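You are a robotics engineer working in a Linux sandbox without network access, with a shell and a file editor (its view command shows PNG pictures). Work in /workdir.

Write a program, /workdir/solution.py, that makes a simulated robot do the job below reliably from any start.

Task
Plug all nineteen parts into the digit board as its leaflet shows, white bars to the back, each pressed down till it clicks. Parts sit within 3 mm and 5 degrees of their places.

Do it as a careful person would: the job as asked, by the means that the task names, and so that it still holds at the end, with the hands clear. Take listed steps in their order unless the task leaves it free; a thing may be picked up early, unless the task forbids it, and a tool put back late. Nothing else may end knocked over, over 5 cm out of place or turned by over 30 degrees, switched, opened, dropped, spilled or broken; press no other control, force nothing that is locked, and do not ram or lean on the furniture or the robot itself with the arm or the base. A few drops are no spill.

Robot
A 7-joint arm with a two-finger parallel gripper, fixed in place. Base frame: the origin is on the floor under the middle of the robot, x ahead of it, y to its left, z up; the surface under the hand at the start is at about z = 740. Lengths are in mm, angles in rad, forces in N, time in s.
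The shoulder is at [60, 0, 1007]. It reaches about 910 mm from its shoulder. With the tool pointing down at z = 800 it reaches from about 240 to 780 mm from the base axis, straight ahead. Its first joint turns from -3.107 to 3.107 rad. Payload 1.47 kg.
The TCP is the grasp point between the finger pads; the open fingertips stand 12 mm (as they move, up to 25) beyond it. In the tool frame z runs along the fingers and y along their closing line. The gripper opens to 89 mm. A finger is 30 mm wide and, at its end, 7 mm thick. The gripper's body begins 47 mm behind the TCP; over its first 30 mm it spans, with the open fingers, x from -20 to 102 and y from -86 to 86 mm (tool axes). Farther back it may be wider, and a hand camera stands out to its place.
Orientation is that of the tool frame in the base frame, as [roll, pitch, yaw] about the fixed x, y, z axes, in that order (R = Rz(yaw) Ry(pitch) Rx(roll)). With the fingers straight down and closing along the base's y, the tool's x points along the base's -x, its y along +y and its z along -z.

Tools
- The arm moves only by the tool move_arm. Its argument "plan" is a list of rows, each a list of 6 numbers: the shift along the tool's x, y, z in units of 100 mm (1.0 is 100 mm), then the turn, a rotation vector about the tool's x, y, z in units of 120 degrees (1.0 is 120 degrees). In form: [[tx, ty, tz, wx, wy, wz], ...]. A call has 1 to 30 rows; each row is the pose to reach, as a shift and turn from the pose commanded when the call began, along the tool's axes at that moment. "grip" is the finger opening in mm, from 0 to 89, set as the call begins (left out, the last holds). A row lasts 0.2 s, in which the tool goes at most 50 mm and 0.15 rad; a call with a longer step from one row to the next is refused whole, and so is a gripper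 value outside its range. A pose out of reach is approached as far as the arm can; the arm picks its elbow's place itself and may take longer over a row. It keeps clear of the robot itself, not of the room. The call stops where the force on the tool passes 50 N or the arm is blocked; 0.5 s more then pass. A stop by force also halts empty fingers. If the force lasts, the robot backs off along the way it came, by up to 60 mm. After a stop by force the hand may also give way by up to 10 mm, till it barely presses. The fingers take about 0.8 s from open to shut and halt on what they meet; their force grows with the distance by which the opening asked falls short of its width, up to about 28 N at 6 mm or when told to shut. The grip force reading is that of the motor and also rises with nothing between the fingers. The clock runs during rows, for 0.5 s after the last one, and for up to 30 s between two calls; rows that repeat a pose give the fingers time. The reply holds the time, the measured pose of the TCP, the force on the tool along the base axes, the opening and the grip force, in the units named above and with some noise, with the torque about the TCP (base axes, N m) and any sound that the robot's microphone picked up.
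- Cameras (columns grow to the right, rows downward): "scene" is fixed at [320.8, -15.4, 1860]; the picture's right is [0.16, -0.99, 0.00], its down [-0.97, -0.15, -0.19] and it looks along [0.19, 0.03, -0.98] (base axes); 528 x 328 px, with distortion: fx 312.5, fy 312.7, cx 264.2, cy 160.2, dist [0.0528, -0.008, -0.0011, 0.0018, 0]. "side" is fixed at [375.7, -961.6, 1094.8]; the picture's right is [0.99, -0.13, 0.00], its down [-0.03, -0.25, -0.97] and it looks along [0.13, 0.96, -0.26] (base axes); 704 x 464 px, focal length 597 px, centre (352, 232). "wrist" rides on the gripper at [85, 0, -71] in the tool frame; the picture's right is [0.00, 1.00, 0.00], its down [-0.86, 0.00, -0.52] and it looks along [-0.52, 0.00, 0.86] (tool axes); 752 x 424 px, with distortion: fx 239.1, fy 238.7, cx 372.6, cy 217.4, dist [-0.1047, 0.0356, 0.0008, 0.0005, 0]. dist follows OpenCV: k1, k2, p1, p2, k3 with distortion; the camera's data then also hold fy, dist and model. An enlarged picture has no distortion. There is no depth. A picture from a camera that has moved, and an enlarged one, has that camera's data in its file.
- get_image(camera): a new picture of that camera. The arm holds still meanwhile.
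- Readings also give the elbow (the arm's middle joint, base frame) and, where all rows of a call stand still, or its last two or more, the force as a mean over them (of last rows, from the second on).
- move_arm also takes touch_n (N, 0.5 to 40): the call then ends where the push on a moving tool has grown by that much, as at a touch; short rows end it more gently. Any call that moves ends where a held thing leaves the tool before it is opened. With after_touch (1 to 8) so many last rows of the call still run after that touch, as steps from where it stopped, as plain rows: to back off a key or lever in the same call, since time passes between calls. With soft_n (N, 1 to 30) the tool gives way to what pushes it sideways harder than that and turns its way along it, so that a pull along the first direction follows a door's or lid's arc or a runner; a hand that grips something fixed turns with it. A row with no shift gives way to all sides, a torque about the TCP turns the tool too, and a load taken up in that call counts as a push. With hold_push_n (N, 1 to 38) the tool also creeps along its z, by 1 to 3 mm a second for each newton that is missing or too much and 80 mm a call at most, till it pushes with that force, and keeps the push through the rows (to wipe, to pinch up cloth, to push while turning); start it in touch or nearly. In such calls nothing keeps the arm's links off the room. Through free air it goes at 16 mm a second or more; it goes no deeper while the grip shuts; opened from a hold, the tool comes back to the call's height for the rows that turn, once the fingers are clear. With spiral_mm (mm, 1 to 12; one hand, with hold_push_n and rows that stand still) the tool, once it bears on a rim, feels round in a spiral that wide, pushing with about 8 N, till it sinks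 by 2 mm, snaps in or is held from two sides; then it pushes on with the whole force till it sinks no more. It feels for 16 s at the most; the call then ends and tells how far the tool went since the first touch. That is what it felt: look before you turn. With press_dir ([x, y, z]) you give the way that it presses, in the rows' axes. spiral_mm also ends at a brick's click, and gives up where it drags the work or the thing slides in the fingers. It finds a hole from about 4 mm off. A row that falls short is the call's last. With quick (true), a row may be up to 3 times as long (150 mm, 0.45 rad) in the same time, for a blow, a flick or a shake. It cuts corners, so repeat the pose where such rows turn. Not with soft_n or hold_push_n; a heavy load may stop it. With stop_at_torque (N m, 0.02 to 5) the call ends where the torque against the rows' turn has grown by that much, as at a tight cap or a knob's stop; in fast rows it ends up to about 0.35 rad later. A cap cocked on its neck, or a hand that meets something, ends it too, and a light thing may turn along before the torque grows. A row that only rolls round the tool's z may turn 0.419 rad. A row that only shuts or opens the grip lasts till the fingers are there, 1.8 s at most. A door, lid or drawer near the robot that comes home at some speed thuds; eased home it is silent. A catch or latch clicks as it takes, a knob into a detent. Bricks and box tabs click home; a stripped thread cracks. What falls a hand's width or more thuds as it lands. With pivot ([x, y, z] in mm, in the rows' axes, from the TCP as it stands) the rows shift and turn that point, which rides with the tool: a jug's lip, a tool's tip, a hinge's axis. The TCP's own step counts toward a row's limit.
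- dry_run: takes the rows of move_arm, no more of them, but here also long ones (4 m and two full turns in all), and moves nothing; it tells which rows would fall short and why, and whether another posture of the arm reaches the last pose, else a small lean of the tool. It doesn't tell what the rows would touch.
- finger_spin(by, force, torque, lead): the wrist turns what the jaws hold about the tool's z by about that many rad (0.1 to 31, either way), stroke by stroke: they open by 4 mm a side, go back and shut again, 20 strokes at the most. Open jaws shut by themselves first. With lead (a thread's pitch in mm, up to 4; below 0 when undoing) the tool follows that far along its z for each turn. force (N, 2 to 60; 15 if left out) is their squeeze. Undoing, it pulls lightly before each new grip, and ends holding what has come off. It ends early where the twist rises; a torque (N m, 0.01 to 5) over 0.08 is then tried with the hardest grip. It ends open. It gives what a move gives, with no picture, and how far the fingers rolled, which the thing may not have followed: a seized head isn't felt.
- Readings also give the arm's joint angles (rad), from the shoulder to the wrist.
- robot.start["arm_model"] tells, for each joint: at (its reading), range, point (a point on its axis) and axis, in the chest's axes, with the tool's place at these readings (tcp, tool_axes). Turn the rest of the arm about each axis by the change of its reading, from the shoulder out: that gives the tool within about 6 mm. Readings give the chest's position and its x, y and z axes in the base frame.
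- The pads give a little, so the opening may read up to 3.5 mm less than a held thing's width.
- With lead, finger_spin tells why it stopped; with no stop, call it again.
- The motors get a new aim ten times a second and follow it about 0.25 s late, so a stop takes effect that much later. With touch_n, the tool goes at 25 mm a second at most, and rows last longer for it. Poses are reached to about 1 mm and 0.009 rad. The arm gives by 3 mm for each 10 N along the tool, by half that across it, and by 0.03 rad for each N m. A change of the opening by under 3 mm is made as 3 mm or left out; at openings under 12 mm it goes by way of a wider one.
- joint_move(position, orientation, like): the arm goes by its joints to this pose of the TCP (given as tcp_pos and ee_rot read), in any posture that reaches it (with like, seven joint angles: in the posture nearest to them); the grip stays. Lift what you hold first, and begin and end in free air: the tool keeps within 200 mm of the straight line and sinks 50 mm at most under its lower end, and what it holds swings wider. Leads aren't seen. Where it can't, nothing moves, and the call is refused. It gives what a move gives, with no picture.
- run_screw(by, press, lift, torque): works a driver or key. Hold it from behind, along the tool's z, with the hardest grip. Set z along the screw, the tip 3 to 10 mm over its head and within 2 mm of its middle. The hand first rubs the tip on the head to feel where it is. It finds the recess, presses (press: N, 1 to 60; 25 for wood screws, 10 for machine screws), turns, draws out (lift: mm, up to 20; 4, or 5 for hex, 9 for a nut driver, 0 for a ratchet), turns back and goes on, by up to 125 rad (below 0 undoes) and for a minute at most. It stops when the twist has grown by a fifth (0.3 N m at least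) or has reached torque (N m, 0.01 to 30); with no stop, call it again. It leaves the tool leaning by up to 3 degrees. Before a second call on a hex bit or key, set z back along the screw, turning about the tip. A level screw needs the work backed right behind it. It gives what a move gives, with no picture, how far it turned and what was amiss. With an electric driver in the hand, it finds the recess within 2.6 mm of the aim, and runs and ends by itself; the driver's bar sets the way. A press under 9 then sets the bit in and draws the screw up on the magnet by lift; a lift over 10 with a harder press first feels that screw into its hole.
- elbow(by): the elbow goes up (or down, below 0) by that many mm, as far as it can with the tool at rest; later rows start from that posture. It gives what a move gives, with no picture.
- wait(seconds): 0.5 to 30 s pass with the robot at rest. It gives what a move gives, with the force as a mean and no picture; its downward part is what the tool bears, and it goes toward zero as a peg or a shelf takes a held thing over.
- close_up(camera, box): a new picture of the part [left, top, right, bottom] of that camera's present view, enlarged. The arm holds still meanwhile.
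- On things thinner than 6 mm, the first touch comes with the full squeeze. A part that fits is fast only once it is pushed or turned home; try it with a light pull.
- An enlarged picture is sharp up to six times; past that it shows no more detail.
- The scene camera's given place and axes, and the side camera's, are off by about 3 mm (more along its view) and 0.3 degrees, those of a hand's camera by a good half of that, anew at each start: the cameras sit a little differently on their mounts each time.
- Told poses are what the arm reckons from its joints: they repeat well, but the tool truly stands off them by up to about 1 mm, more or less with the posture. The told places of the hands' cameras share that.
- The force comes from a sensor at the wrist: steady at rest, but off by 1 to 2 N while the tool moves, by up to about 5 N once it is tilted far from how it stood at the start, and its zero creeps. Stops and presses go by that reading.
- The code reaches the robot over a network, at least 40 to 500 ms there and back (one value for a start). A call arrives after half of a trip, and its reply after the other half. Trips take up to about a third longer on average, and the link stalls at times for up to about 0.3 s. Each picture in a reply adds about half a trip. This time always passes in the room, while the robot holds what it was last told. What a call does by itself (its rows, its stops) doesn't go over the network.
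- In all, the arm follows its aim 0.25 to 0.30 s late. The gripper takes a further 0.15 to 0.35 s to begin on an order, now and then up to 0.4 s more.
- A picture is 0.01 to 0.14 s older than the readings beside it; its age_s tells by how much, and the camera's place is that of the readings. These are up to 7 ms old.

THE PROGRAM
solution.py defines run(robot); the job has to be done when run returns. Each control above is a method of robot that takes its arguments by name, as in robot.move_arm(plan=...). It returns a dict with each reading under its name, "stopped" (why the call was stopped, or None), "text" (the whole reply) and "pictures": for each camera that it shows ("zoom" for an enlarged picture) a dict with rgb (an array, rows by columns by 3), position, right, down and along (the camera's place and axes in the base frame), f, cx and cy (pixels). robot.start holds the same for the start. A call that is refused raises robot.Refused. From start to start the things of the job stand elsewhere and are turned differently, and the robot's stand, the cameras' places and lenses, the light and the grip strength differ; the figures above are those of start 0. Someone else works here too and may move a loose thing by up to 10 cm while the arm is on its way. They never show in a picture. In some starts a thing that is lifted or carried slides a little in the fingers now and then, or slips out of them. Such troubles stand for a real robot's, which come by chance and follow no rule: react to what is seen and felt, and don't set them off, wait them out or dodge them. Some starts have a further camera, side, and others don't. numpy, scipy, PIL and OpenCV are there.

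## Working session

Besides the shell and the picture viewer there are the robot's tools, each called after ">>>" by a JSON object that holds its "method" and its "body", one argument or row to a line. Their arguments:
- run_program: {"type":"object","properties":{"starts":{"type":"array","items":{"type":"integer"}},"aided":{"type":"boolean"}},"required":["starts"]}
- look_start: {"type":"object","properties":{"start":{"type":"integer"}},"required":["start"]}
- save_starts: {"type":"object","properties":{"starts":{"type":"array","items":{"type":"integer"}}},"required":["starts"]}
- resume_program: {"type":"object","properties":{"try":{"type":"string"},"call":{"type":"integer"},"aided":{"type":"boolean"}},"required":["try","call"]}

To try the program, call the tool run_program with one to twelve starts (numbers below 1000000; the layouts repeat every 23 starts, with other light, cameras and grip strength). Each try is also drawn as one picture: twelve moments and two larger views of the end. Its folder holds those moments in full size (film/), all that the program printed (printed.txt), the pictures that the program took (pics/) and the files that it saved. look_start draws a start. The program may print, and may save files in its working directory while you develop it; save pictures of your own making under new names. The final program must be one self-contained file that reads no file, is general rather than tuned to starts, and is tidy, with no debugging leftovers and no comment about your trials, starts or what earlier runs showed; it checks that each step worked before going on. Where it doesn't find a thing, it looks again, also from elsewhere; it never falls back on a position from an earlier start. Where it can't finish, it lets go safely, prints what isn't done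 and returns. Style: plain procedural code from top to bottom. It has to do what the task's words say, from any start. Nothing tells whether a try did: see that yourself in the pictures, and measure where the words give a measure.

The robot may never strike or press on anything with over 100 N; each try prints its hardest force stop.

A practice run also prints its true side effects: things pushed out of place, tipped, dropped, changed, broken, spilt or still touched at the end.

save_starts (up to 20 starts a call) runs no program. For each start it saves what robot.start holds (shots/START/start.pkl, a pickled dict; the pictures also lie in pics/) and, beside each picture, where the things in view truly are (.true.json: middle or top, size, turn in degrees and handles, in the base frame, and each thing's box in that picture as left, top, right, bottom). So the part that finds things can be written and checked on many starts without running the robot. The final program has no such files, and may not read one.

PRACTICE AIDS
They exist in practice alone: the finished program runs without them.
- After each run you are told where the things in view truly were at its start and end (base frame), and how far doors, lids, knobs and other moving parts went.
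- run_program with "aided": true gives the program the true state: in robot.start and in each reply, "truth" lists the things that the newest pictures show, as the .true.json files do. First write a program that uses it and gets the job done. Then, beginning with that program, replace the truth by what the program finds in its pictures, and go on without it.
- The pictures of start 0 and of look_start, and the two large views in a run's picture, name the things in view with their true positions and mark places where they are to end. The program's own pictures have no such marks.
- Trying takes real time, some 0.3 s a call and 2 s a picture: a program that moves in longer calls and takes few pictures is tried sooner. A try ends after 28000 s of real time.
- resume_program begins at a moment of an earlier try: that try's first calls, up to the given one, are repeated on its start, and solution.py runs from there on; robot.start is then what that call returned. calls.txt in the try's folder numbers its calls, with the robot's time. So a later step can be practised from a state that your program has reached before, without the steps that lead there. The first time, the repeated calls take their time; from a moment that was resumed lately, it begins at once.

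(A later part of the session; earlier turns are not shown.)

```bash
    while length(arm.aim[:3, 3] - above[:3, 3]) > 0.01 or angle_between(arm.aim, above) > 0.01:
        route = next(islice(routes(angles), refused, None), None)
        if route is None or refused > 6:
            raise Setback("no clear way was found")
        try:
            for posture in route:
                tool = above if posture is angles else chain(posture[None])[0][0]
                orientation = Rotation.from_matrix(tool[:3, :3]).as_euler("xyz")
                if command(arm.robot.joint_move, tool, position=tool[:3, 3].tolist(), orientation=orientation.tolist(),
                           like=posture.tolist())["stopped"]:
                    raise Setback("a swing was stopped")
        except Setback as setback:
            if "refused" not in str(setback):
                raise
            refused += 1
    if above[2, 3] > target[2, 3] + 0.01:
        glide(target, 25)


# ---------------------------------------------------------------- looking

def photograph(point, half_width):
    """An enlarged picture from the hand's camera round a point; half_width is in pixels of the plain picture."""
    lens = arm.lens
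    local = carry(np.linalg.inv(arm.pose @ arm.camera), point)
    flat = np.clip(local[:2] / max(local[2], 1), -1.3, 1.3)
    bulge = 1 + lens["dist"][0] * (flat @ flat) + lens["dist"][1] * (flat @ flat) ** 2
    size = np.array(np.shape(lens["rgb"])[1::-1])
    half = half_width * size / size[0]
    middle = np.clip(flat * bulge * lens["f"] + (lens["cx"], lens["cy"]), half, size - half)
    corners = [int(value) for value in (*(middle - half), *(middle + half))]
    picture = arm.robot.close_up(camera="wrist", box=corners)["pictures"]["zoom"]
    return make_view(picture, finger_boxes(arm.width, arm.pose))


def viewpoints(point, distance, yaws=(0, -50, 50)):
    """Reachable tool poses with a point well inside the picture: poses, postures, ways to the camera, and strain."""
    bearing = np.degrees(np.arctan2(*(point - arm.points[0])[1::-1]))
    slants = [(0, 0)] + list(product((16, 34), range(0, 360, 45)))
    sights = np.array([turn("z", heading) @ turn("y", slant) @ UP for slant, heading in slants])
    rotations = np.array([turn("z", bearing + yaw) @ turn("y", -tilt) @ DOWN for yaw in yaws for tilt in range(-15, 56, 10)])
    sights, rotations = np.repeat(sights, len(rotations), 0), np.tile(rotations, (len(sights), 1, 1))
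    tools = pose(rotations, point + distance * sights - rotations @ arm.camera[:3, 3])
    local = carry(np.linalg.inv(tools @ arm.camera), point)
    off_centre = length((local[:, :2] / local[:, 2:] + (0, 0.38)) * (0.5, 1))
    placed = carry(tools, moving_points())
    usable = (off_centre < 0.2) & (placed[..., 2].min(1) > bench.table + SWING_HEIGHT)
    usable[usable] = distance_to(placed[usable], bench.leaflets).min(1) > 25
    if not usable.any():
        raise Setback("there is nowhere to look from")
    angles, strain = postures(tools[usable])
    return tools[usable], angles, sights[usable], strain + 2 * off_centre[usable]


def look(point, distance, half_width, costs, yaws=(0, -50, 50)):
    """A picture of a point from the viewpoint that a function of the way to the camera and the posture likes best."""
    tools, angles, sights, strain = viewpoints(point, distance, yaws)
    costs = costs(sights) + 0.3 * strain + 0.1 * length(angles - arm.angles)
    for index in np.argsort(costs)[:3]:
        if np.isfinite(costs[index]):
            try:
                travel(tools[index], angles[index])
                return [photograph(point, half_width)]
            except Setback as setback:
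                print(f"Trying another viewpoint: {setback}.")
    return []


def from_above(sights):
    return 3 * length(sights - UP)
E
sed -i 's/^from itertools import product/from itertools import islice, product/' src/10_head.py
cat >> src/50_board.py <<'E'


def find_board():
    """Looks over the table till the sockets' pattern shows, then measures it from several sides."""
    views, height = [], bench.table + BOARD_HEIGHT
    for x, y in product((580, 430, 700), (50, -200, 300)):
        for view in look(np.array([x, y, height]), 330, 215, from_above, (0,)):
            spots = on_level(view, dark_spots(view, height), height)
            board, count = match_pattern(spots, SOCKETS, np.arange(-40, 40.1, 1.0)) if len(spots) > 20 else (None, 0)
            if count > 22:
                views = [view]
        if views:
            break
    else:
        return False
    for yaw, sight in ((0, (0, 0, 1)), (80, (0, 0.3, 0.95)), (-80, (0, -0.3, 0.95)), (0, (-0.5, 0, 0.85)), (0, (0.4, 0, 0.9))):
        views += look(board[:3, 3], 250, 215, lambda sights: 5 * length(sights - sight), (yaw,))
    bench.board = calibrate(views, board)
    bench.table, bench.white = bench.board[2, 3] - BOARD_HEIGHT, paper_white(views)
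    return True
E
python3 - <<'E'
exec(open('/workdir/dev/ed.py').read())
sub('55_survey.py','def read_survey','def kinds_left','''def survey():
    """Looks over the whole bench and lists what is there."""
    set_grip(89)
    views, jitter = [], dice.uniform(-30, 30, 2)
    for x, ys in ((-260, (-270, 0, 270)), (-110, (380, 125, -125, -380)), (40, (-270, 0, 270)), (180, (380, 125, -125, -380))):
        for y in ys:
            views += look(carry(bench.board, (x + jitter[0], y + jitter[1], -BOARD_HEIGHT)), 340, 215, from_above, (0, -25, 25))
        if not bench.leaflets and x > 0:
            bench.leaflets = find_leaflets(views)
    read_survey(views)


def read_survey(views):
    low, high = bench.board[:2, 3] - (400, 520), bench.board[:2, 3] + (340, 520)
    bench.leaflets, bench.racks = find_leaflets(views), []
    bench.racks = find_racks(views)
    bench.parts = find_parts(views, low, high, kinds_left(), 1.0)
    bench.clutter, bench.stale = find_clutter(views, low, high), False


def inspect(part):
    """Measures a part and its neighbours from close by; gives the part anew, or None if it isn't there."""
    set_grip(89)
    solids = fixed_boxes()[1:] + loose_boxes(part)
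    samples = part.middle + np.array(list(product((-9, 0, 9), (-9, 0, 9), (-2, 5))))
    distance = 230 if is_large(part.kind) else 200

    def blocked(sights):
        solid = boxes_near(part.middle, solids, 150)
        return np.array([hidden(samples, part.middle + distance * sight, solid).mean() for sight in sights])

    views = look(part.middle, distance, 115, lambda sights: from_above(sights) + 3 * blocked(sights))
    for _ in range(1 + (len(part.failures) > 0)):
        taken = [unit(view.frame[:3, 3] - part.middle) for view in views] or [UP]
        views += look(part.middle, distance, 115, lambda sights: 3 * blocked(sights) + dice.uniform(0, 0.2, len(sights))
                      + 5 * np.maximum(0.55 - length(sights[:, None] - taken).min(1), 0))
    return read_close_ups(part, views)


def read_close_ups(part, views):
    if len(views) < 2:
        raise Setback("the part can't be seen from two sides")
    kinds = [kind for kind in kinds_left() if kind == part.kind or kind != "black"]
    found = find_parts(views, part.middle[:2] - 52, part.middle[:2] + 52, kinds, 1.3)
    same = [new for new in found if new.kind == part.kind and new.quality > 1.55]
    chosen = min(same, key=lambda new: length(new.middle - part.middle), default=None)
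    bench.parts = found + [old for old in bench.parts if old is not part and length(old.middle - part.middle) > 30
                           and all(length(old.middle - new.middle) > 18 for new in found)]
    bench.clutter = [solid for solid in bench.clutter if all(distance_to(new.middle, [solid]) > 4 for new in found)]
    if chosen:
        chosen.failures = part.failures
    return chosen


''')
E
cat > src/60_plan.py <<'E'


# ---------------------------------------------------------------- choosing a grasp

def facing_pads(kind, axis):
    """For fingers closing along an axis of the part: their width, the middle, and the points that pads can bear on."""
    size, pins, top = KINDS[kind]
    if axis == 2:
        width = PIN_LENGTH + size[2] + top[3]
        return width, np.array([0, 0, width / 2 - PIN_LENGTH]), np.array([(a, b + c, 0) for a, b in pins for c in (-2, 2)])
    points, normals, _ = box_faces(*part_boxes(kind)[0][1:], 2.0, inset=True)
    return size[axis], body_middle(kind), points[normals[:, axis] > 0] - body_middle(kind)


@lru_cache(None)
def grasp_table(kind, axis):
    """Poses of the tool in the part's frame for one closing axis: poses, turn numbers, costs and overhangs.

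    The overhang is how far above its seat the part is when the fingers just clear the board.
    """
    width, middle, bearing = facing_pads(kind, axis)
    stride = 2.5 if is_large(kind) else 1.0
    offsets = stride * np.array([(side, 0, depth) for side in np.arange(-12, 12.1, 1.5) for depth in range(-10, 11)])
    offsets = offsets[offsets[:, 2] < 14]
    closing, first = np.eye(3)[axis], np.eye(3)[(axis + 1) % 3]
    rows = []
    for number, angle in enumerate(range(0, 360, 5)):
        along = turn("xyz"[axis], angle) @ first
        rotation = np.column_stack([np.cross(closing, along), closing, along])
        local = (bearing @ rotation)[None] - offsets[:, None]
        covered = (abs(local[..., 0]) < 14) & (local[..., 2] < -1) & (local[..., 2] > -30)
        area = 60.0 * covered.all(1) if axis == 2 else 4.0 * covered.sum(1)
        lever = length((covered[..., None] * (bearing @ rotation)[:, ::2]).sum(1) / np.maximum(covered.sum(1), 1)[:, None])
        costs = (250 if is_large(kind) else 110) / np.maximum(area, 1) + 0.03 * lever + (0.4, 0, 4)[axis]
        tools = pose(rotation, middle + (offsets - finger_tip(width) * UP) @ rotation.T)
        overhang = np.maximum(1.5 - carry(tools, finger_skin(width, 50))[..., 2].min(1), 0)
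        rows.append([column[area >= (110 if is_large(kind) else 48)] for column in (tools, np.full(len(area), number), costs, overhang)])
    return [np.concatenate(column) for column in zip(*rows)]


@lru_cache(None)
def closing_points(width, gap):
    """Points on the ends of the open fingers, and on their tips once shut."""
    reach = finger_tip(width) - finger_tip(width + 2 * gap)
    opened, shut = finger_skin(width + 2 * gap, 7.5) + max(reach, 0) * UP, finger_skin(width, 7.5)
    return np.vstack([opened[opened[:, 2] > finger_tip(width) - 30], shut[shut[:, 2] > finger_tip(width) - 1]])


def crowding(tools, points, margin, fixed, loose):
    """The cost of coming close to things with these points of the tool: infinite for fixed ones, high for loose ones."""
    placed = carry(tools, points)
    hard = distance_to(placed, fixed, margin + 2).min(1) - margin
    soft = distance_to(placed, loose, margin + 2).min(1) - margin
    return (np.where(hard < 0, np.inf, 0.35 * (2 - hard) ** 2) + 0.5 * (2 - np.maximum(soft, 0)) + (soft < 0) * (14 - soft))


def hand_cost(tools, width, loose):
    """The cost of the hand's body being at each pose, with the postures from which it comes down there."""
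    costs, angles = crowding(tools, hand_skin(width, 13), 4.0, fixed_boxes(), loose), np.zeros((len(tools), 7))
    clear = np.isfinite(costs)
    if clear.any():
        angles[clear], strain = reaching(tools[clear], np.vstack([finger_skin(width, 50), 45 * UP]))
        costs[clear] += strain
    return costs, angles


def approach(tools):
    """The way up from a grasp that keeps the part between the fingers."""
    closing = tools[..., :3, 1]
    return unit(UP - closing * closing[..., 2:])


def possible_grasps(part, gap):
    """The grasps that fit round a part where it lies, the best of each direction."""
    fixed, loose = (boxes_near(part.middle, boxes, 90) for boxes in (fixed_boxes(), loose_boxes(part)))
    grasps = []
    for axis in range(2 if is_large(part.kind) else 3):
        width = facing_pads(part.kind, axis)[0]
        tools, turns, costs, overhang = grasp_table(part.kind, axis)
        tools = part.frame @ tools
        usable = tools[:, 2, 2] < -np.cos(np.radians(56))
        usable[usable] = carry(tools[usable], finger_skin(width, 50))[..., 2].min(1) > bench.table
        if not usable.any():
            continue
        tools, turns, costs, overhang = (column[usable] for column in (tools, turns, costs, overhang))
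        costs = costs + crowding(tools, closing_points(width, gap), 0.6, fixed, loose) + 1 + tools[:, 2, 2]
        order = np.argsort(costs + 0.12 * np.minimum(overhang, 8.5))
        best = order[np.unique((2 * turns + (overhang > 8.5))[order], return_index=True)[1]]
        best = np.repeat(best[np.isfinite(costs[best])], 2)
        if not len(best):
            continue
        both = tools[best] @ pose(turn("z", 180 * np.arange(len(best))))
        above = shifted(both, 14 * approach(both))
        extra, angles = hand_cost(both, width + 2 * gap, loose_boxes(part))
        extra += 0.3 * crowding(above, closing_points(width, gap), 0.6, fixed, loose)
        extra += sum(5.0 * (angle_between(both, failed) < 22) for failed in part.failures)
        grasps += [SimpleNamespace(tool=tool, angles=posture, cost=cost, overhang=short, width=width, opening=width + 2 * gap,
                                   held=np.linalg.inv(tool) @ part.frame, pluggable=axis < 2 and short <= 8.5)
                   for tool, posture, cost, short in zip(both, angles, costs[best] + extra, overhang[best]) if np.isfinite(cost)]
    return grasps


def free_spots(part, count=3):
    """Places on the table in front of the board with the most room round them."""
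    spots = carry(bench.board, [(x, y, 8 - BOARD_HEIGHT) for x in range(-260, -160, 15) for y in range(-300, 301, 15)])
    spots = spots[abs(spots[:, 1]) < 330]
    costs = -distance_to(spots, fixed_boxes()[1:] + loose_boxes(part), 75) + 0.03 * length(spots - (part.middle if part else arm.pose[:3, 3]))
    chosen = []
    for _ in range(count):
        chosen.append(spots[costs.argmin()] - 8 * UP)
        costs = costs + 40 * (length(spots - chosen[-1]) < 70)
    return chosen


def resting_goals(part):
    """Poses on the free table from which a part is easier to plug in, with their costs."""
    if is_large(part.kind):
        rests = [(turn("z", yaw), 6) for yaw in range(0, 360, 45)]
        rests += [(turn("y", 90) @ turn("z", roll), 10) for roll in range(0, 360, 90)]
    else:
        rests = [(turn("y", 90) @ turn("z", roll), 6 + 4 * (roll % 180 > 0)) for roll in (0, 180, 48, -48, 132, -132)]
        rests += [(turn("y", 45) @ turn("z", roll), 10) for roll in (0, 180)]
    goals = []
    for spot in free_spots(part):
        bearing = np.degrees(np.arctan2(*(spot - arm.points[0])[1::-1]))
        for (rotation, cost), heading in product(rests, (65, 90, 115, -65, -90, -115)):
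            frame = pose(turn("z", bearing + heading) @ rotation)
            points = carry(frame, part_skin(part.kind))
            frame = shifted(frame, spot - (*points[:, :2].mean(0), points[:, 2].min()))
            grasp_room = spot + turn("z", bearing + heading) @ (140, 0, 25)
            cost += 0.1 * (40 - distance_to(grasp_room, fixed_boxes()[1:] + loose_boxes(part), 40))
            goals.append((frame, cost + 0.05 * (60 - distance_to(spot + 8 * UP, loose_boxes(part), 60))))
    return goals


def seats_of(kind, seat):
    return [seat] if is_large(kind) else [seat, seat @ pose(turn("z", 180))]


def releasing(goals, held, width):
    """The tool's poses that bring a held part to its goals, lifted till the fingers clear the surface; and the lifts."""
    tools = goals @ np.linalg.inv(held)
    surface = np.where(goals[:, 2, 3] > bench.board[2, 3] - 1, goals[:, 2, 3], bench.table)
    surface = np.where(distance_to(goals[:, :3, 3], fixed_boxes()[1:2]) < 1, surface, bench.table)
    lifts = np.maximum(surface + 1.5 - carry(tools, closing_points(width, 5))[..., 2].min(1), 0)
    return shifted(tools, lifts[:, None] * UP), lifts


def release_cost(tools, width, loose):
    costs = crowding(tools, finger_skin(width + 10, 7.5), 0.6, fixed_boxes()[2:], loose)
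    return costs + hand_cost(tools, width + 10, loose)[0]


def plan_move(part, seat):
    """The best grasp for a part and where to take it: to its seat, or else to the free table; None if there is none."""
    grasps = possible_grasps(part, 4.5)
    if min((grasp.cost for grasp in grasps), default=99) > 6:
        grasps += possible_grasps(part, 2.5)
    goals = [(frame, 0) for frame in (seats_of(part.kind, seat) if seat is not None else [])] + resting_goals(part)
    frames, prices = (np.array(column) for column in zip(*goals))
    options = []
    for grasp in grasps:
        tools, lifts = releasing(frames, grasp.held, grasp.width)
        slant = np.degrees(np.arccos(abs(unit(carry(np.linalg.inv(grasp.held), arm.camera[:3, 3]))[2])))
        costs = grasp.cost + prices + 0.12 * lifts + (prices == 0) * (0.1 * max(0, 16 - slant) + 0.6 * is_large(part.kind) * (1 + tools[:, 2, 2]))
        usable = (tools[:, 2, 2] < -np.cos(np.radians(63))) & np.where(prices == 0, grasp.pluggable, lifts < 14)
        options += [(costs[k], grasp, k, tools[k]) for k in np.flatnonzero(usable)]
    options.sort(key=lambda option: option[0])
    best = None
    for first in range(0, min(len(options), 600), 40):
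        batch = options[first:first + 40]
        if best and batch[0][0] > best.cost - 0.5:
            break
        for width in {grasp.width for _, grasp, _, _ in batch}:
            alike = [option for option in batch if option[1].width == width]
            extras = release_cost(np.array([option[3] for option in alike]), width, loose_boxes(part))
            for (cost, grasp, k, _), extra in zip(alike, extras):
                if cost + extra < (best.cost if best else np.inf):
                    best = SimpleNamespace(cost=cost + extra, grasp=grasp, goal=frames[k], plugs=prices[k] == 0)
    return best
E
cat > src/70_work.py <<'E'


# ---------------------------------------------------------------- handling a part

def agreement(kind, frame, views):
    """What share of a part's visible body has its colour at this pose, and how much of it is visible."""
    right, wrong = np.ravel(coverage(kind, frame[None], views))
    return right / (right + wrong + 0.02), right + wrong


def pick_up(part, grasp):
    """Takes a part, after a last look that it is still there."""
    part.failures.append(grasp.tool)
    set_grip(grasp.opening)
    travel(shifted(grasp.tool, 30 * approach(grasp.tool)), grasp.angles)
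    views = facing([photograph(part.middle, 125)], part.middle, fixed_boxes() + loose_boxes(part))
    fill, visible = agreement(part.kind, part.frame, views) if views else (1, 0)
    if visible > 0.3 and fill < 0.55:
        raise Setback("the part isn't where it was")
    glide(grasp.tool, 4, touch_n=4)
    if length(arm.pose[:3, 3] - grasp.tool[:3, 3]) > 3:
        raise Setback("the fingers met something on the way down")
    set_grip(grasp.width - 10)
    if abs(arm.width - grasp.width) > 3:
        set_grip(max(grasp.opening, arm.width + 6))
        raise Setback("the fingers didn't close on the part as planned")
    arm.held = SimpleNamespace(kind=part.kind, width=arm.width, frame=grasp.held)
    bench.parts.remove(part)
    rise(12)


def measure_held():
    """Measures how the part sits between the pads, where it can only slide and pitch; gives the picture."""
    held = arm.held
    frame = arm.pose @ held.frame
    view = photograph(carry(frame, body_middle(held.kind)), 150 if is_large(held.kind) else 115)
    views = facing([view], carry(frame, body_middle(held.kind)), [])
    closing = abs(held.frame[1, :3]) > 0.7
    options = []
    for spread in (0.4, 1.0, 3.0):
        freedom = np.r_[2.0 * ~closing + 0.1, 0.07 * closing + 0.002] * spread
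        start = frame if spread < 1 else best_covers(held.kind, np.repeat(frame[None], 6, 0), views, freedom)[0]
        fit, support = refine(held.kind, start, views, np.r_[1.5 * ~closing + 0.5, 0.06 * closing + 0.008])
        moved = length(fit[:3, 3] - frame[:3, 3]) + 0.3 * angle_between(fit, frame)
        options.append((support + agreement(held.kind, fit, views)[0] - 0.01 * moved, fit))
        if options[-1][0] > 1.65:
            break
    quality, fit = max(options, key=lambda option: option[0])
    if quality > 1.0:
        held.frame = np.linalg.inv(arm.pose) @ fit
    return view


def socket_error(view):
    """How far the sockets in a picture are from where the board's pose has them."""
    sockets, pixels = socket_sightings(view, bench.board, 2.5)
    errors = on_level(view, pixels, bench.board[2, 3]) - carry(bench.board, sockets)
    return np.median(errors, 0) if len(errors) > 1 else np.zeros(3)


def open_hand():
    arm.held = None
    set_grip(arm.width + 10)


def insert(seat):
    """Brings the held part's pins into their sockets and lets go; they slide most of the way in by themselves."""
    held, hover = arm.held, (PIN_LENGTH + 7) * UP
    travel(shifted(seat, hover + 5 * UP) @ np.linalg.inv(held.frame))
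    for offset in ((0, 0), (0, 0), (2, 0), (-2, 0), (0, 2), (0, -2), (4, 0), (-4, 0)):
        goal = shifted(seat, socket_error(measure_held()) + bench.board[:3, :2] @ offset)
        tools, lifts = releasing(goal[None], held.frame, round(held.width))
        if lifts[0] > 10 or not release_cost(tools, round(held.width), [])[0] < 20:
            raise Setback("the part sits too badly in the fingers")
        above = shifted(goal, hover) @ np.linalg.inv(held.frame)
        glide(above, 10)
        glide(shifted(tools[0], max(0, 4 - lifts[0]) * UP), 2.5, touch_n=7)
        if (arm.pose @ held.frame)[2, 3] - seat[2, 3] < PIN_LENGTH - 3.5:
            open_hand()
            return
        glide(above, 10)
    raise Setback("the pins don't find the sockets")


def stands_at(kind, seat, views, lifts=(0,)):
    """Whether the views show a part upright over its seat."""
    views = facing(views, carry(seat, body_middle(kind)), [solid for solid in fixed_boxes() if solid[0] is not seat])
    if not views:
        return False
    frames = shifted(seat, np.outer(lifts, UP))
    frame = frames[np.subtract(*coverage(kind, frames, views)).argmax()]
    frame, support = refine(kind, frame, views, (1, 1, 1, 0.03, 0.03, 0.03))
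    near = length(frame[:2, 3] - seat[:2, 3]) < 3 and angle_between(frame, seat) < 10
    return near and support + agreement(kind, frame, views)[0] > 1.1


def press_home(kind, seat):
    """Presses a part down with the fingertips, beside its resistor, button or chip, till it is seated."""
    top = KINDS[kind][0][2] + (KINDS[kind][2][3] if kind == "display" else 0)
    seated = seat @ pose(DOWN, (0, 0, top + finger_tip(18)))
    rise()
    set_grip(18)
    travel(shifted(seated, 13 * UP))
    glide(shifted(seated, -4 * UP), 1.5, touch_n=2.5)
    first = arm.pose[2, 3] - seated[2, 3]
    if not -2 < first < 10:
        raise Setback("the part isn't under the fingers")
    for force in (14, 18, 22, 26, 30, 34, 38):
        reply = command(arm.robot.move_arm, arm.aim, plan=[[0.0] * 6] * 6, hold_push_n=force, soft_n=3)
        arm.aim = arm.pose
        print("   press", force, round(first, 2), round(arm.pose[2, 3] - seated[2, 3], 2), reply["ft_force"], reply["width"], [line for line in reply["text"].split("\n") if line.split(":")[0] not in arm.robot.start and not line.startswith(("joints allow", "mean f"))])
    glide(shifted(seated, 30 * UP), touch_n=30)


def lay_down(goal):
    """Puts the held part on the free table."""
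    held = arm.held
    tool = releasing(goal[None], held.frame, round(held.width))[0][0]
    travel(shifted(tool, 14 * UP))
    glide(tool, 3, touch_n=3)
    frame = arm.pose @ held.frame
    open_hand()
    bench.parts.append(SimpleNamespace(kind=held.kind, frame=frame, middle=carry(frame, body_middle(held.kind)),
                                       quality=3.0, failures=[]))
    rise()


def make_safe():
    """After a setback: sets down whatever is still between the fingers, and lifts the hand clear."""
    for _ in range(3):
        try:
            rise(20)
            if arm.width > arm.asked + 2.5:
                bench.stale = True
                spot = free_spots(None)[0]
                tool = pose(DOWN, spot + (finger_tip(arm.width) + 1) * UP)
                travel(shifted(tool, 50 * UP))
                glide(tool, 3, touch_n=3)
                open_hand()
                rise(20)
            return
        except Setback as setback:
            print(f"While clearing the hand: {setback}.")


# ---------------------------------------------------------------- the job

def on_board(part):
    return (abs(carry(np.linalg.inv(bench.board), part.middle)[:2]) < (BOARD_LENGTH / 2 - 5, BOARD_WIDTH / 2 - 5)).all()


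def next_part(kind):
    """The part to handle next: one that lies on the board, else the likeliest one of the wanted kind."""
    candidates = [part for part in bench.parts if part.kind == kind or (on_board(part) and part.quality > 1.7)]
    return min(candidates, default=None,
               key=lambda part: len(part.failures) - 2 * on_board(part) - 3 * min(part.quality, 1.9) - (part.quality == 3) + part.middle[0] / 2000)


def fill_place(kind, seat):
    """Finds a part of this kind, plugs it in and presses it home; tells whether that worked."""
    surveys = 0
    for _ in range(24):
        try:
            if bench.stale or next_part(kind) is None:
                surveys += 1
                if surveys > 5:
                    break
                survey()
            candidate = next_part(kind)
            part = candidate and inspect(candidate)
            if part is None:
                bench.stale = candidate is None or candidate.quality > 1.9
                continue
            plan = plan_move(part, seat if part.kind == kind else None)
            if plan is None:
                part.failures.append(np.eye(4))
                raise Setback("no grasp fits")
            pick_up(part, plan.grasp)
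            if not plan.plugs:
                lay_down(plan.goal)
                continue
            insert(plan.goal)
            glide(shifted(arm.aim, 30 * UP), 15)
            if not stands_at(kind, seat, [photograph(seat[:3, 3], 130)], range(0, 10, 2)):
                bench.stale = True
                raise Setback("the part doesn't stand in its sockets")
            press_home(kind, seat)
            bench.plugged.append((kind, seat))
            return True
        except Setback as setback:
            print(f"Trying again with the {kind} part: {setback}.")
            make_safe()
    return False


def run(robot):
    vars(bench).update(table=TABLE_GUESS, leaflets=[], racks=[], plugged=[], parts=[], clutter=[], stale=True)
    learn_arm(robot)
    if not find_board():
        print("Not done: the digit board wasn't found, so nothing is plugged in.")
        return
    for kind, x, y in PLACES:
        if not fill_place(kind, bench.board @ pose(position=(x, y, 0))):
            print(f"Not done: the {kind} part at ({x}, {y}) on the board.")
    rise()
E
cat > dev/debug.py <<'E'


# ---- dev hooks
import time as _time, pickle as _pk, os as _os
np.set_printoptions(suppress=True, precision=2, linewidth=200)
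_T={}
def _wrap(name, after=None):
    f=globals()[name]
    def g(*a,**k):
        t=_time.process_time()
        try: r=f(*a,**k)
        finally: _T[name]=_T.get(name,0)+_time.process_time()-t
        if after: after(r,*a,**k)
        return r
    globals()[name]=g
_N={'calls':0,'pics':0,'n':0}
def _cmd(r,control,target,**k):
    _N['calls']+=1; _N['t']=r['t']
    if r['stopped'] and 'as much as was asked' not in r['stopped']: print('   STOP',r['stopped'][:90],r['tcp_pos'],r['ft_force'])
_wrap('command',_cmd)
def _pic(v,*a): v.index=_N['pics']; _N['pics']+=1
_wrap('photograph',_pic)
def _slim(v): return dict(index=v.index,told=v.told,hand=v.hand)
def _dump(tag,**k):
    _N['n']+=1; _pk.dump(dict(bench=dict(vars(bench)),error=arm.camera_error,pose=arm.pose,held=arm.held,**k),open(f"d{_N['n']:03d}_{tag}.pkl",'wb')); return _N['n']
def _pre(name,f0):
    f=globals()[name]
    def g(*a,**k): f0(*a,**k); return f(*a,**k)
    globals()[name]=g
_pre('read_survey',lambda views:_dump('survey',views=[_slim(v) for v in views]))
_pre('read_close_ups',lambda part,views:_dump('close',part=part,views=[_slim(v) for v in views]))
_pre('plan_move',lambda part,seat:_dump('plan',part=part,seat=seat,angles=arm.angles))
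_pre('fill_place',lambda kind,seat:print(f"== {kind} {carry(np.linalg.inv(bench.board),seat[:3,3])[:2].round()} t={_N.get('t')} call {_N['calls']+_N['pics']}"))
_wrap('find_board',lambda r:print('board',bench.board[:3,3],round(np.degrees(bench.board[1,0]),2),arm.camera_error[:3,3],bench.white))
_wrap('read_survey',lambda r,v:print(f"  survey d{_N['n']}",len(v),len(bench.racks),len(bench.leaflets),len(bench.clutter),' '.join(f'{p.kind[:3]}{p.quality:.1f}' for p in bench.parts)))
_wrap('read_close_ups',lambda r,p,v:print(f"  close d{_N['n']} {p.kind} {p.middle.round()} q{p.quality:.2f} ->",r and f'{r.middle.round(1)} q{r.quality:.2f} up{r.frame[2,:3]} {np.array(r.dbg)}'))
def _plan(r,p,s):
    if r is None: print('  plan none'); return
    g=r.grasp; t=r.goal@np.linalg.inv(g.held)
    print(f"  plan d{_N['n']} {'plug' if r.plugs else 'stage'} cost {r.cost:.1f} ({g.cost:.1f}) w{g.width} o{g.opening} lean {np.degrees(np.arccos(-g.tool[2,2])):.0f}/{np.degrees(np.arccos(-t[2,2])):.0f} over {g.overhang:.1f}",'' if r.plugs else r.goal[:3,3].round())
_wrap('plan_move',_plan)
_mh=measure_held
def measure_held():
    old=arm.held.frame; v=_mh(); d=np.linalg.inv(old)@arm.held.frame
    n=_dump('held',views=[_slim(v)],old=old)
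    print(f'  held d{n}',d[:3,3],np.degrees(Rotation.from_matrix(d[:3,:3]).as_rotvec()),'sockets',socket_error(v)[:2]); return v
_wrap('measure_held'); _wrap('travel'); _wrap('viewpoints')
_wrap('stands_at',lambda r,kind,seat,views,*a:None if r else print('  stands FALSE d',_dump('stands',kind=kind,seat=seat,views=[_slim(v) for v in views])))
_run=run
def run(robot):
    try: _run(robot)
    finally: print('END',len(bench.plugged),_N,{k:round(v) for k,v in _T.items()})
E
cat > dev/build.sh <<'E'
#!/bin/sh
cd /workdir
if [ "$1" = clean ]; then cat src/*.py > solution.py; else cat src/*.py dev/debug.py $1 > solution.py; fi
python3 -m py_compile solution.py && rm -rf __pycache__
E
chmod +x dev/build.sh; echo 'PLACES=PLACES[:5]; _ALL=None' > /dev/null; dev/build.sh; python3 dev/mont.py pics/a.png 4 470 $(for s in 1 2 5 7 9 11 13 16 18 20 21 22; do echo shots/$s/pics/000_scene.png; done)
```

```text
(no output)
```

View /workdir/pics/a.png

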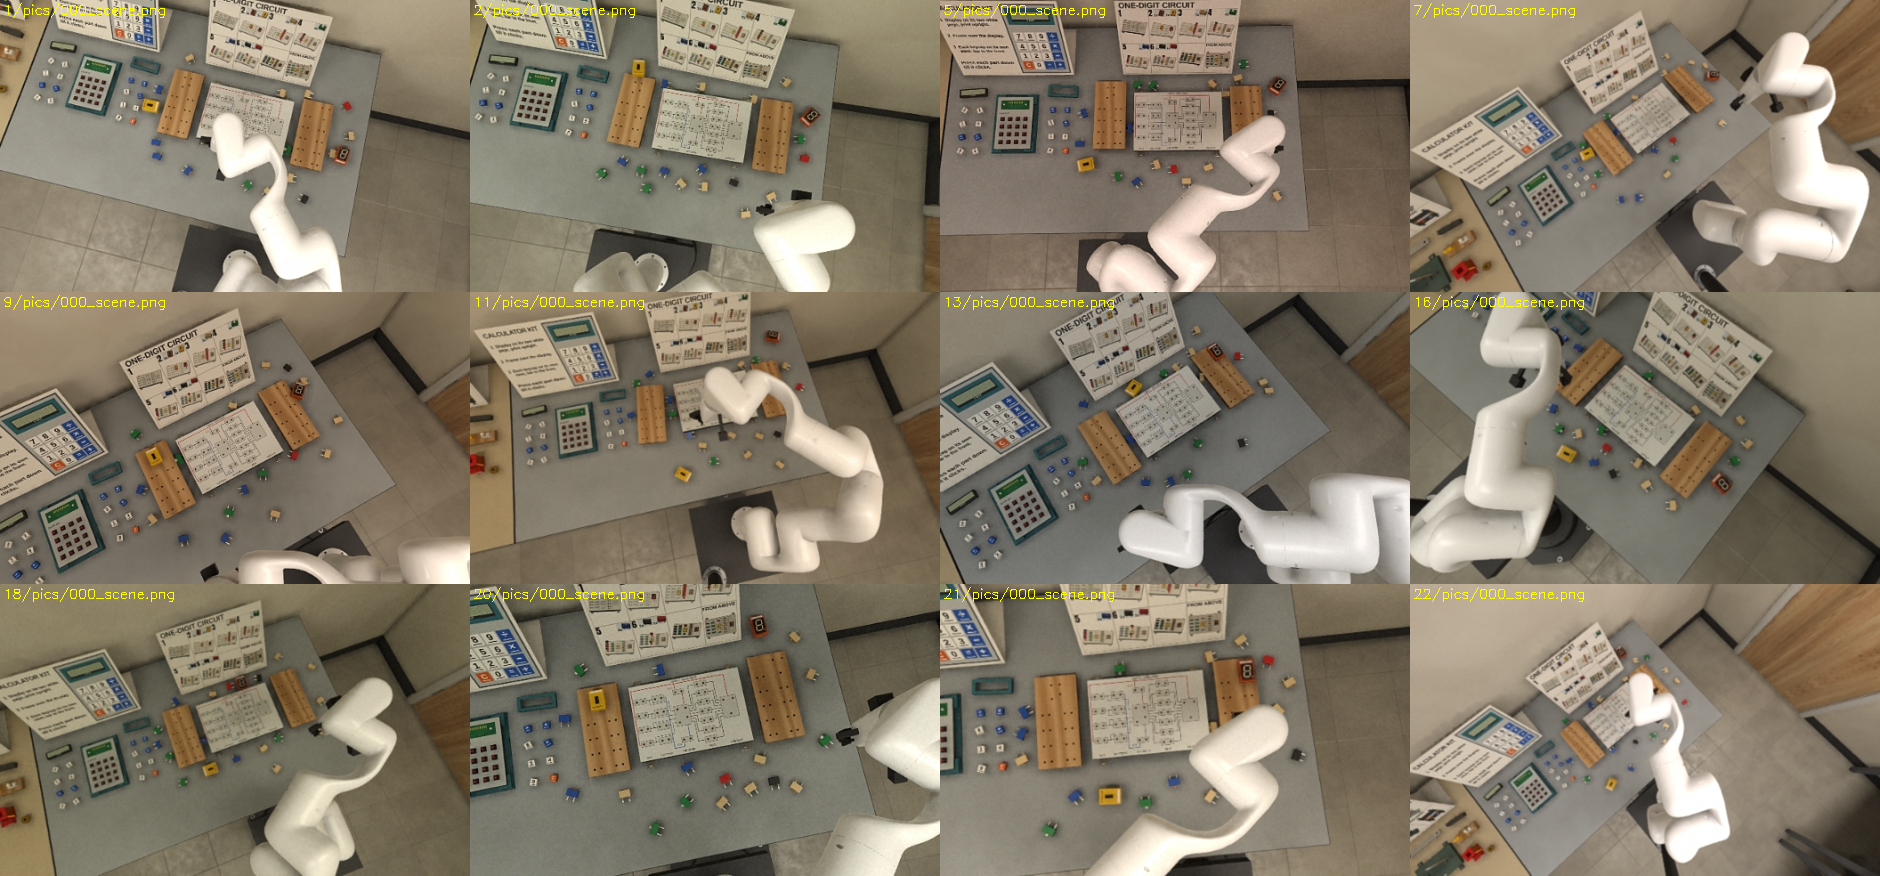

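```bash
cd /workdir && ls && wc -l src/*.py dev/debug.py && cat src/10_head.py
```

```text
dev
pics
runs
shots
solution.py
src
start0
  224 src/10_head.py
  112 src/20_pictures.py
  192 src/30_fit.py
  243 src/40_arm.py
   85 src/50_board.py
  116 src/55_survey.py
  180 src/60_plan.py
  205 src/70_work.py
   52 dev/debug.py
 1409 total
"""Plug the nineteen parts into the digit board in the leaflet's order.

Lengths are in mm. A pose is a 4 x 4 matrix, and a box is a pose with a low and a high corner.
A part's frame has its origin in the middle of the body's underside, z away from the pins and y along
the pair of pins; plugged in, it has the axes of the board, whose x points to the back and whose y
points to the left.
"""
from functools import lru_cache
from itertools import islice, product
from types import SimpleNamespace

import cv2
import numpy as np
from scipy import ndimage
from scipy.optimize import least_squares
from scipy.spatial import cKDTree
from scipy.spatial.transform import Rotation

# The kit: body size, pins, and the box of what sits on top (middle x, length, width, height).
PAIR = [(0, -9.5), (0, 9.5)]
KINDS = {
    "display": ((62, 44, 19), [(22, -14), (22, 14), (-22, 0)], (-4, 46, 32, 8)),
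    "decoder": ((58, 42, 20), [(20, -12), (20, 12), (-8, -12), (-20, 12)], (-2, 22, 11, 7)),
    "beige": ((14, 32, 20), PAIR, (0, 5, 16, 4)),
    "green": ((18, 32, 20), PAIR, (0, 11, 11, 6)),
    "blue": ((14, 32, 20), PAIR, (0, 5, 16, 4)),
    "black": ((12, 30, 22), PAIR, (0, 2, 19, 0.3)),
    "red": ((12, 30, 22), PAIR, (0, 2, 19, 0.3)),
    "rack": ((262, 118, 20), [], (0, 0, 0, 0)),
}
PIN_LENGTH, PIN_RADIUS, BEVEL = 14.0, 2.0, 0.8

# The leaflet's steps: which part goes where on the board. Columns are filled from the back.
PLACES = (
    [("display", 0, -118), ("decoder", 0, 22)]
    + [("beige", x, -46) for x in range(84, -85, -28)]
    + [("green", x, 84) for x in range(63, -64, -42)]
    + [("blue", x, 138) for x in range(63, -64, -42)]
    + [("red", 72, 22), ("black", -72, 22)]
)
SOCKETS = np.array([(x + a, y + b, 0) for kind, x, y in PLACES for a, b in KINDS[kind][1]], float)
BOARD_LENGTH, BOARD_WIDTH, BOARD_HEIGHT = 224.0, 330.0, 24.0
TABLE_GUESS = 740.0

# Heights over the table for the hand's lowest point: where swings begin and end, and on the way.
SWING_HEIGHT, PASSING_HEIGHT = 72.0, 58.0
UP, DOWN = np.array([0.0, 0.0, 1.0]), np.diag([1.0, -1.0, -1.0])

# What the program knows of the arm and the bench.
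arm = SimpleNamespace()
bench = SimpleNamespace()
dice = np.random.default_rng(1)


class Setback(Exception):
    """A step didn't work; the caller makes the hand safe and tries again."""


# ---------------------------------------------------------------- geometry

def turn(axis, degrees):
    return Rotation.from_euler(axis, degrees, degrees=True).as_matrix()


def pose(rotation=np.eye(3), position=(0, 0, 0)):
    """One pose, or a stack of them where the arguments are stacks."""
    rotation, position = np.asarray(rotation, float), np.asarray(position, float)
    result = np.zeros(np.broadcast_shapes(rotation.shape[:-2], position.shape[:-1]) + (4, 4))
    result[..., :3, :3], result[..., :3, 3], result[..., 3, 3] = rotation, position, 1
    return result


def squared_up(axes):
    """The rotation whose columns are closest to three axes given with rounding errors."""
    return Rotation.from_matrix(np.transpose(axes)).as_matrix()


def shifted(frame, by):
    return pose(position=by) @ frame


def carry(frame, points):
    """Points given in a frame, expressed in that frame's parent."""
    points = np.asarray(points, float)
    origin = frame[..., None, :3, 3] if frame.ndim > 2 and points.ndim > 1 else frame[..., :3, 3]
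    return points @ np.swapaxes(frame[..., :3, :3], -1, -2) + origin


def nudged(frame, step, about=(0, 0, 0)):
    """The frame shifted by step[:3] and turned by step[3:] round a point, all in its own axes."""
    step = np.asarray(step, float)
    rotation = Rotation.from_rotvec(step[..., 3:].reshape(-1, 3)).as_matrix().reshape(step.shape[:-1] + (3, 3))
    return frame @ pose(rotation, step[..., :3] + about - rotation @ np.asarray(about, float))


def angle_between(a, b):
    trace = np.einsum("...ij,...ij->...", a[..., :3, :3], b[..., :3, :3])
    return np.degrees(np.arccos(np.clip((trace - 1) / 2, -1, 1)))


def length(vectors):
    return np.sqrt(np.einsum("...i,...i->...", vectors, vectors))


def unit(vectors):
    return vectors / (length(vectors)[..., None] + 1e-9)


def box(frame, low, high):
    return frame, np.minimum(low, high).astype(float), np.maximum(low, high).astype(float)


def box_faces(low, high, spacing, inset=False):
    """Points on the six faces of a box, with their normals and the area that each stands for."""
    low, high = np.array(low, float), np.array(high, float)
    counts = np.maximum(np.ceil((high - low) / spacing), 1).astype(int)
    cells = (high - low) / counts
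    ticks = [a + (np.arange(n) + 0.5) * c if inset else np.linspace(a, b, n + 1)
             for a, b, n, c in zip(low, high, counts, cells)]
    rows = []
    for axis, side in product(range(3), (-1, 1)):
        lines = [[high[k] if side > 0 else low[k]] if k == axis else ticks[k] for k in range(3)]
        rows += [(*point, *(side * np.eye(3)[axis]), cells.prod() / cells[axis]) for point in product(*lines)]
    rows = np.array(rows)
    return rows[:, :3], rows[:, 3:6], rows[:, 6]


def skin(boxes, spacing):
    """Points all over some boxes."""
    return np.unique(np.vstack([carry(frame, box_faces(low, high, spacing)[0]) for frame, low, high in boxes]), axis=0)


def distance_to(points, boxes, limit=30.0):
    """How far each point is from the nearest box, negative inside one, and no more than limit."""
    flat = points.reshape(-1, 3)
    result, (x, y, z) = np.full(len(flat), float(limit)), np.ascontiguousarray(flat.T)
    for frame, low, high in boxes:
        middle, half = carry(frame, (low + high) / 2), (high - low) / 2
        span = abs(frame[:3, :3]) @ half + limit
        near = np.flatnonzero((z < middle[2] + span[2]) & (abs(x - middle[0]) < span[0]) & (abs(y - middle[1]) < span[1]))
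        if len(near):
            beyond = abs((flat[near] - middle) @ frame[:3, :3]) - half
            inside = np.minimum(np.maximum(np.maximum(beyond[:, 0], beyond[:, 1]), beyond[:, 2]), 0)
            result[near] = np.minimum(result[near], length(np.maximum(beyond, 0)) + inside)
    return result.reshape(points.shape[:-1])


def boxes_near(points, boxes, reach):
    return [solid for solid in boxes if distance_to(points, [solid], reach).min() < reach]


def first_hit(eye, rays, boxes):
    """After how many times its own length each ray from the eye meets a box."""
    result = np.full(rays.shape[:-1], 1e4).ravel()
    for frame, low, high in boxes:
        start = frame[:3, :3].T @ (eye - frame[:3, 3])
        rate = 1 / (frame[:3, :3].T @ rays.reshape(-1, 3).T + 1e-9)
        a, b = (low - start)[:, None] * rate, (high - start)[:, None] * rate
        enter, leave = np.minimum(a, b).max(0), np.maximum(a, b).min(0)
        result = np.where((enter < leave) & (leave > 0), np.minimum(result, enter), result)
    return result.reshape(rays.shape[:-1])


def hidden(points, eye, boxes):
    return first_hit(eye, points - eye, boxes) < 1


# ---------------------------------------------------------------- the shapes of things

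def is_large(kind):
    return len(KINDS[kind][1]) > 2


def body_middle(kind):
    return np.array([0, 0, KINDS[kind][0][2] / 2])


def part_boxes(kind, frame=np.eye(4)):
    """The body, what sits on top, and the pins."""
    (x, y, z), pins, (middle, top_x, top_y, top_z) = KINDS[kind]
    return [box(frame, (-x / 2, -y / 2, 0), (x / 2, y / 2, z)),
            box(frame, (middle - top_x / 2, -top_y / 2, z), (middle + top_x / 2, top_y / 2, z + top_z))] + [
        box(frame, (a - PIN_RADIUS, b - PIN_RADIUS, -PIN_LENGTH), (a + PIN_RADIUS, b + PIN_RADIUS, 0)) for a, b in pins]


@lru_cache(None)
def part_skin(kind):
    return skin(part_boxes(kind), 7.0)


def finger_tip(width):
    """How far the fingertips stand beyond the TCP; they move on an arc."""
    return np.sqrt(55 ** 2 - (width / 2 - 9) ** 2) - 30


def finger_boxes(width, frame=np.eye(4)):
    half, tip = width / 2, finger_tip(width)
    return [box(frame, (-across, side * (half + inner), tip - back), (across, side * (half + outer), tip - front))
            for side in (-1, 1) for across, inner, outer, front, back in ((15, 0, 7, 0, 42), (9, 7, 13.5, 10.5, 42))]


def hand_boxes(width):
    """The hand behind the fingers: the linkage, the body, the plug box, the camera and its stalk."""
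    half, tip, same = width / 2, finger_tip(width), np.eye(4)
    return [box(same, (-16, -half - 24, tip - 60), (16, half + 24, tip - 40)),
            box(same, (-16, -half - 44, -82), (16, half + 44, tip - 58)),
            box(same, (-27, -50, -100), (27, 50, -44)),
            box(same, (-40, -44, -280), (40, 44, -100)),
            box(same, (-56, -17, -120), (-30, 17, -81)),
            box(pose(turn("y", -31), (92, 0, -83)), (-15, -16, -14), (15, 16, 14)),
            box(pose(turn("y", 45), (65, 0, -122)), (-9, -9, -42), (9, 9, 42))]


def fixed_boxes():
    """The table, the board with its feet, the racks, the leaflets and the parts that are plugged in."""
    x, y, board = BOARD_LENGTH / 2, BOARD_WIDTH / 2, bench.board
    return ([box(board, (-900, -900, -200), (900, 900, -BOARD_HEIGHT)), box(board, (-x, -y, -200), (x, y, 0))]
            + [box(board, (a * x, b * 125, -40), (a * (x + 20), b * 149, 4 - BOARD_HEIGHT)) for a, b in product((-1, 1), repeat=2)]
            + [part_boxes("rack", rack)[0] for rack in bench.racks] + bench.leaflets
            + [solid for kind, frame in bench.plugged for solid in part_boxes(kind, frame)[:2]])


def loose_boxes(but=None):
    return bench.clutter + [solid for part in bench.parts if part is not but for solid in part_boxes(part.kind, part.frame)]
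```

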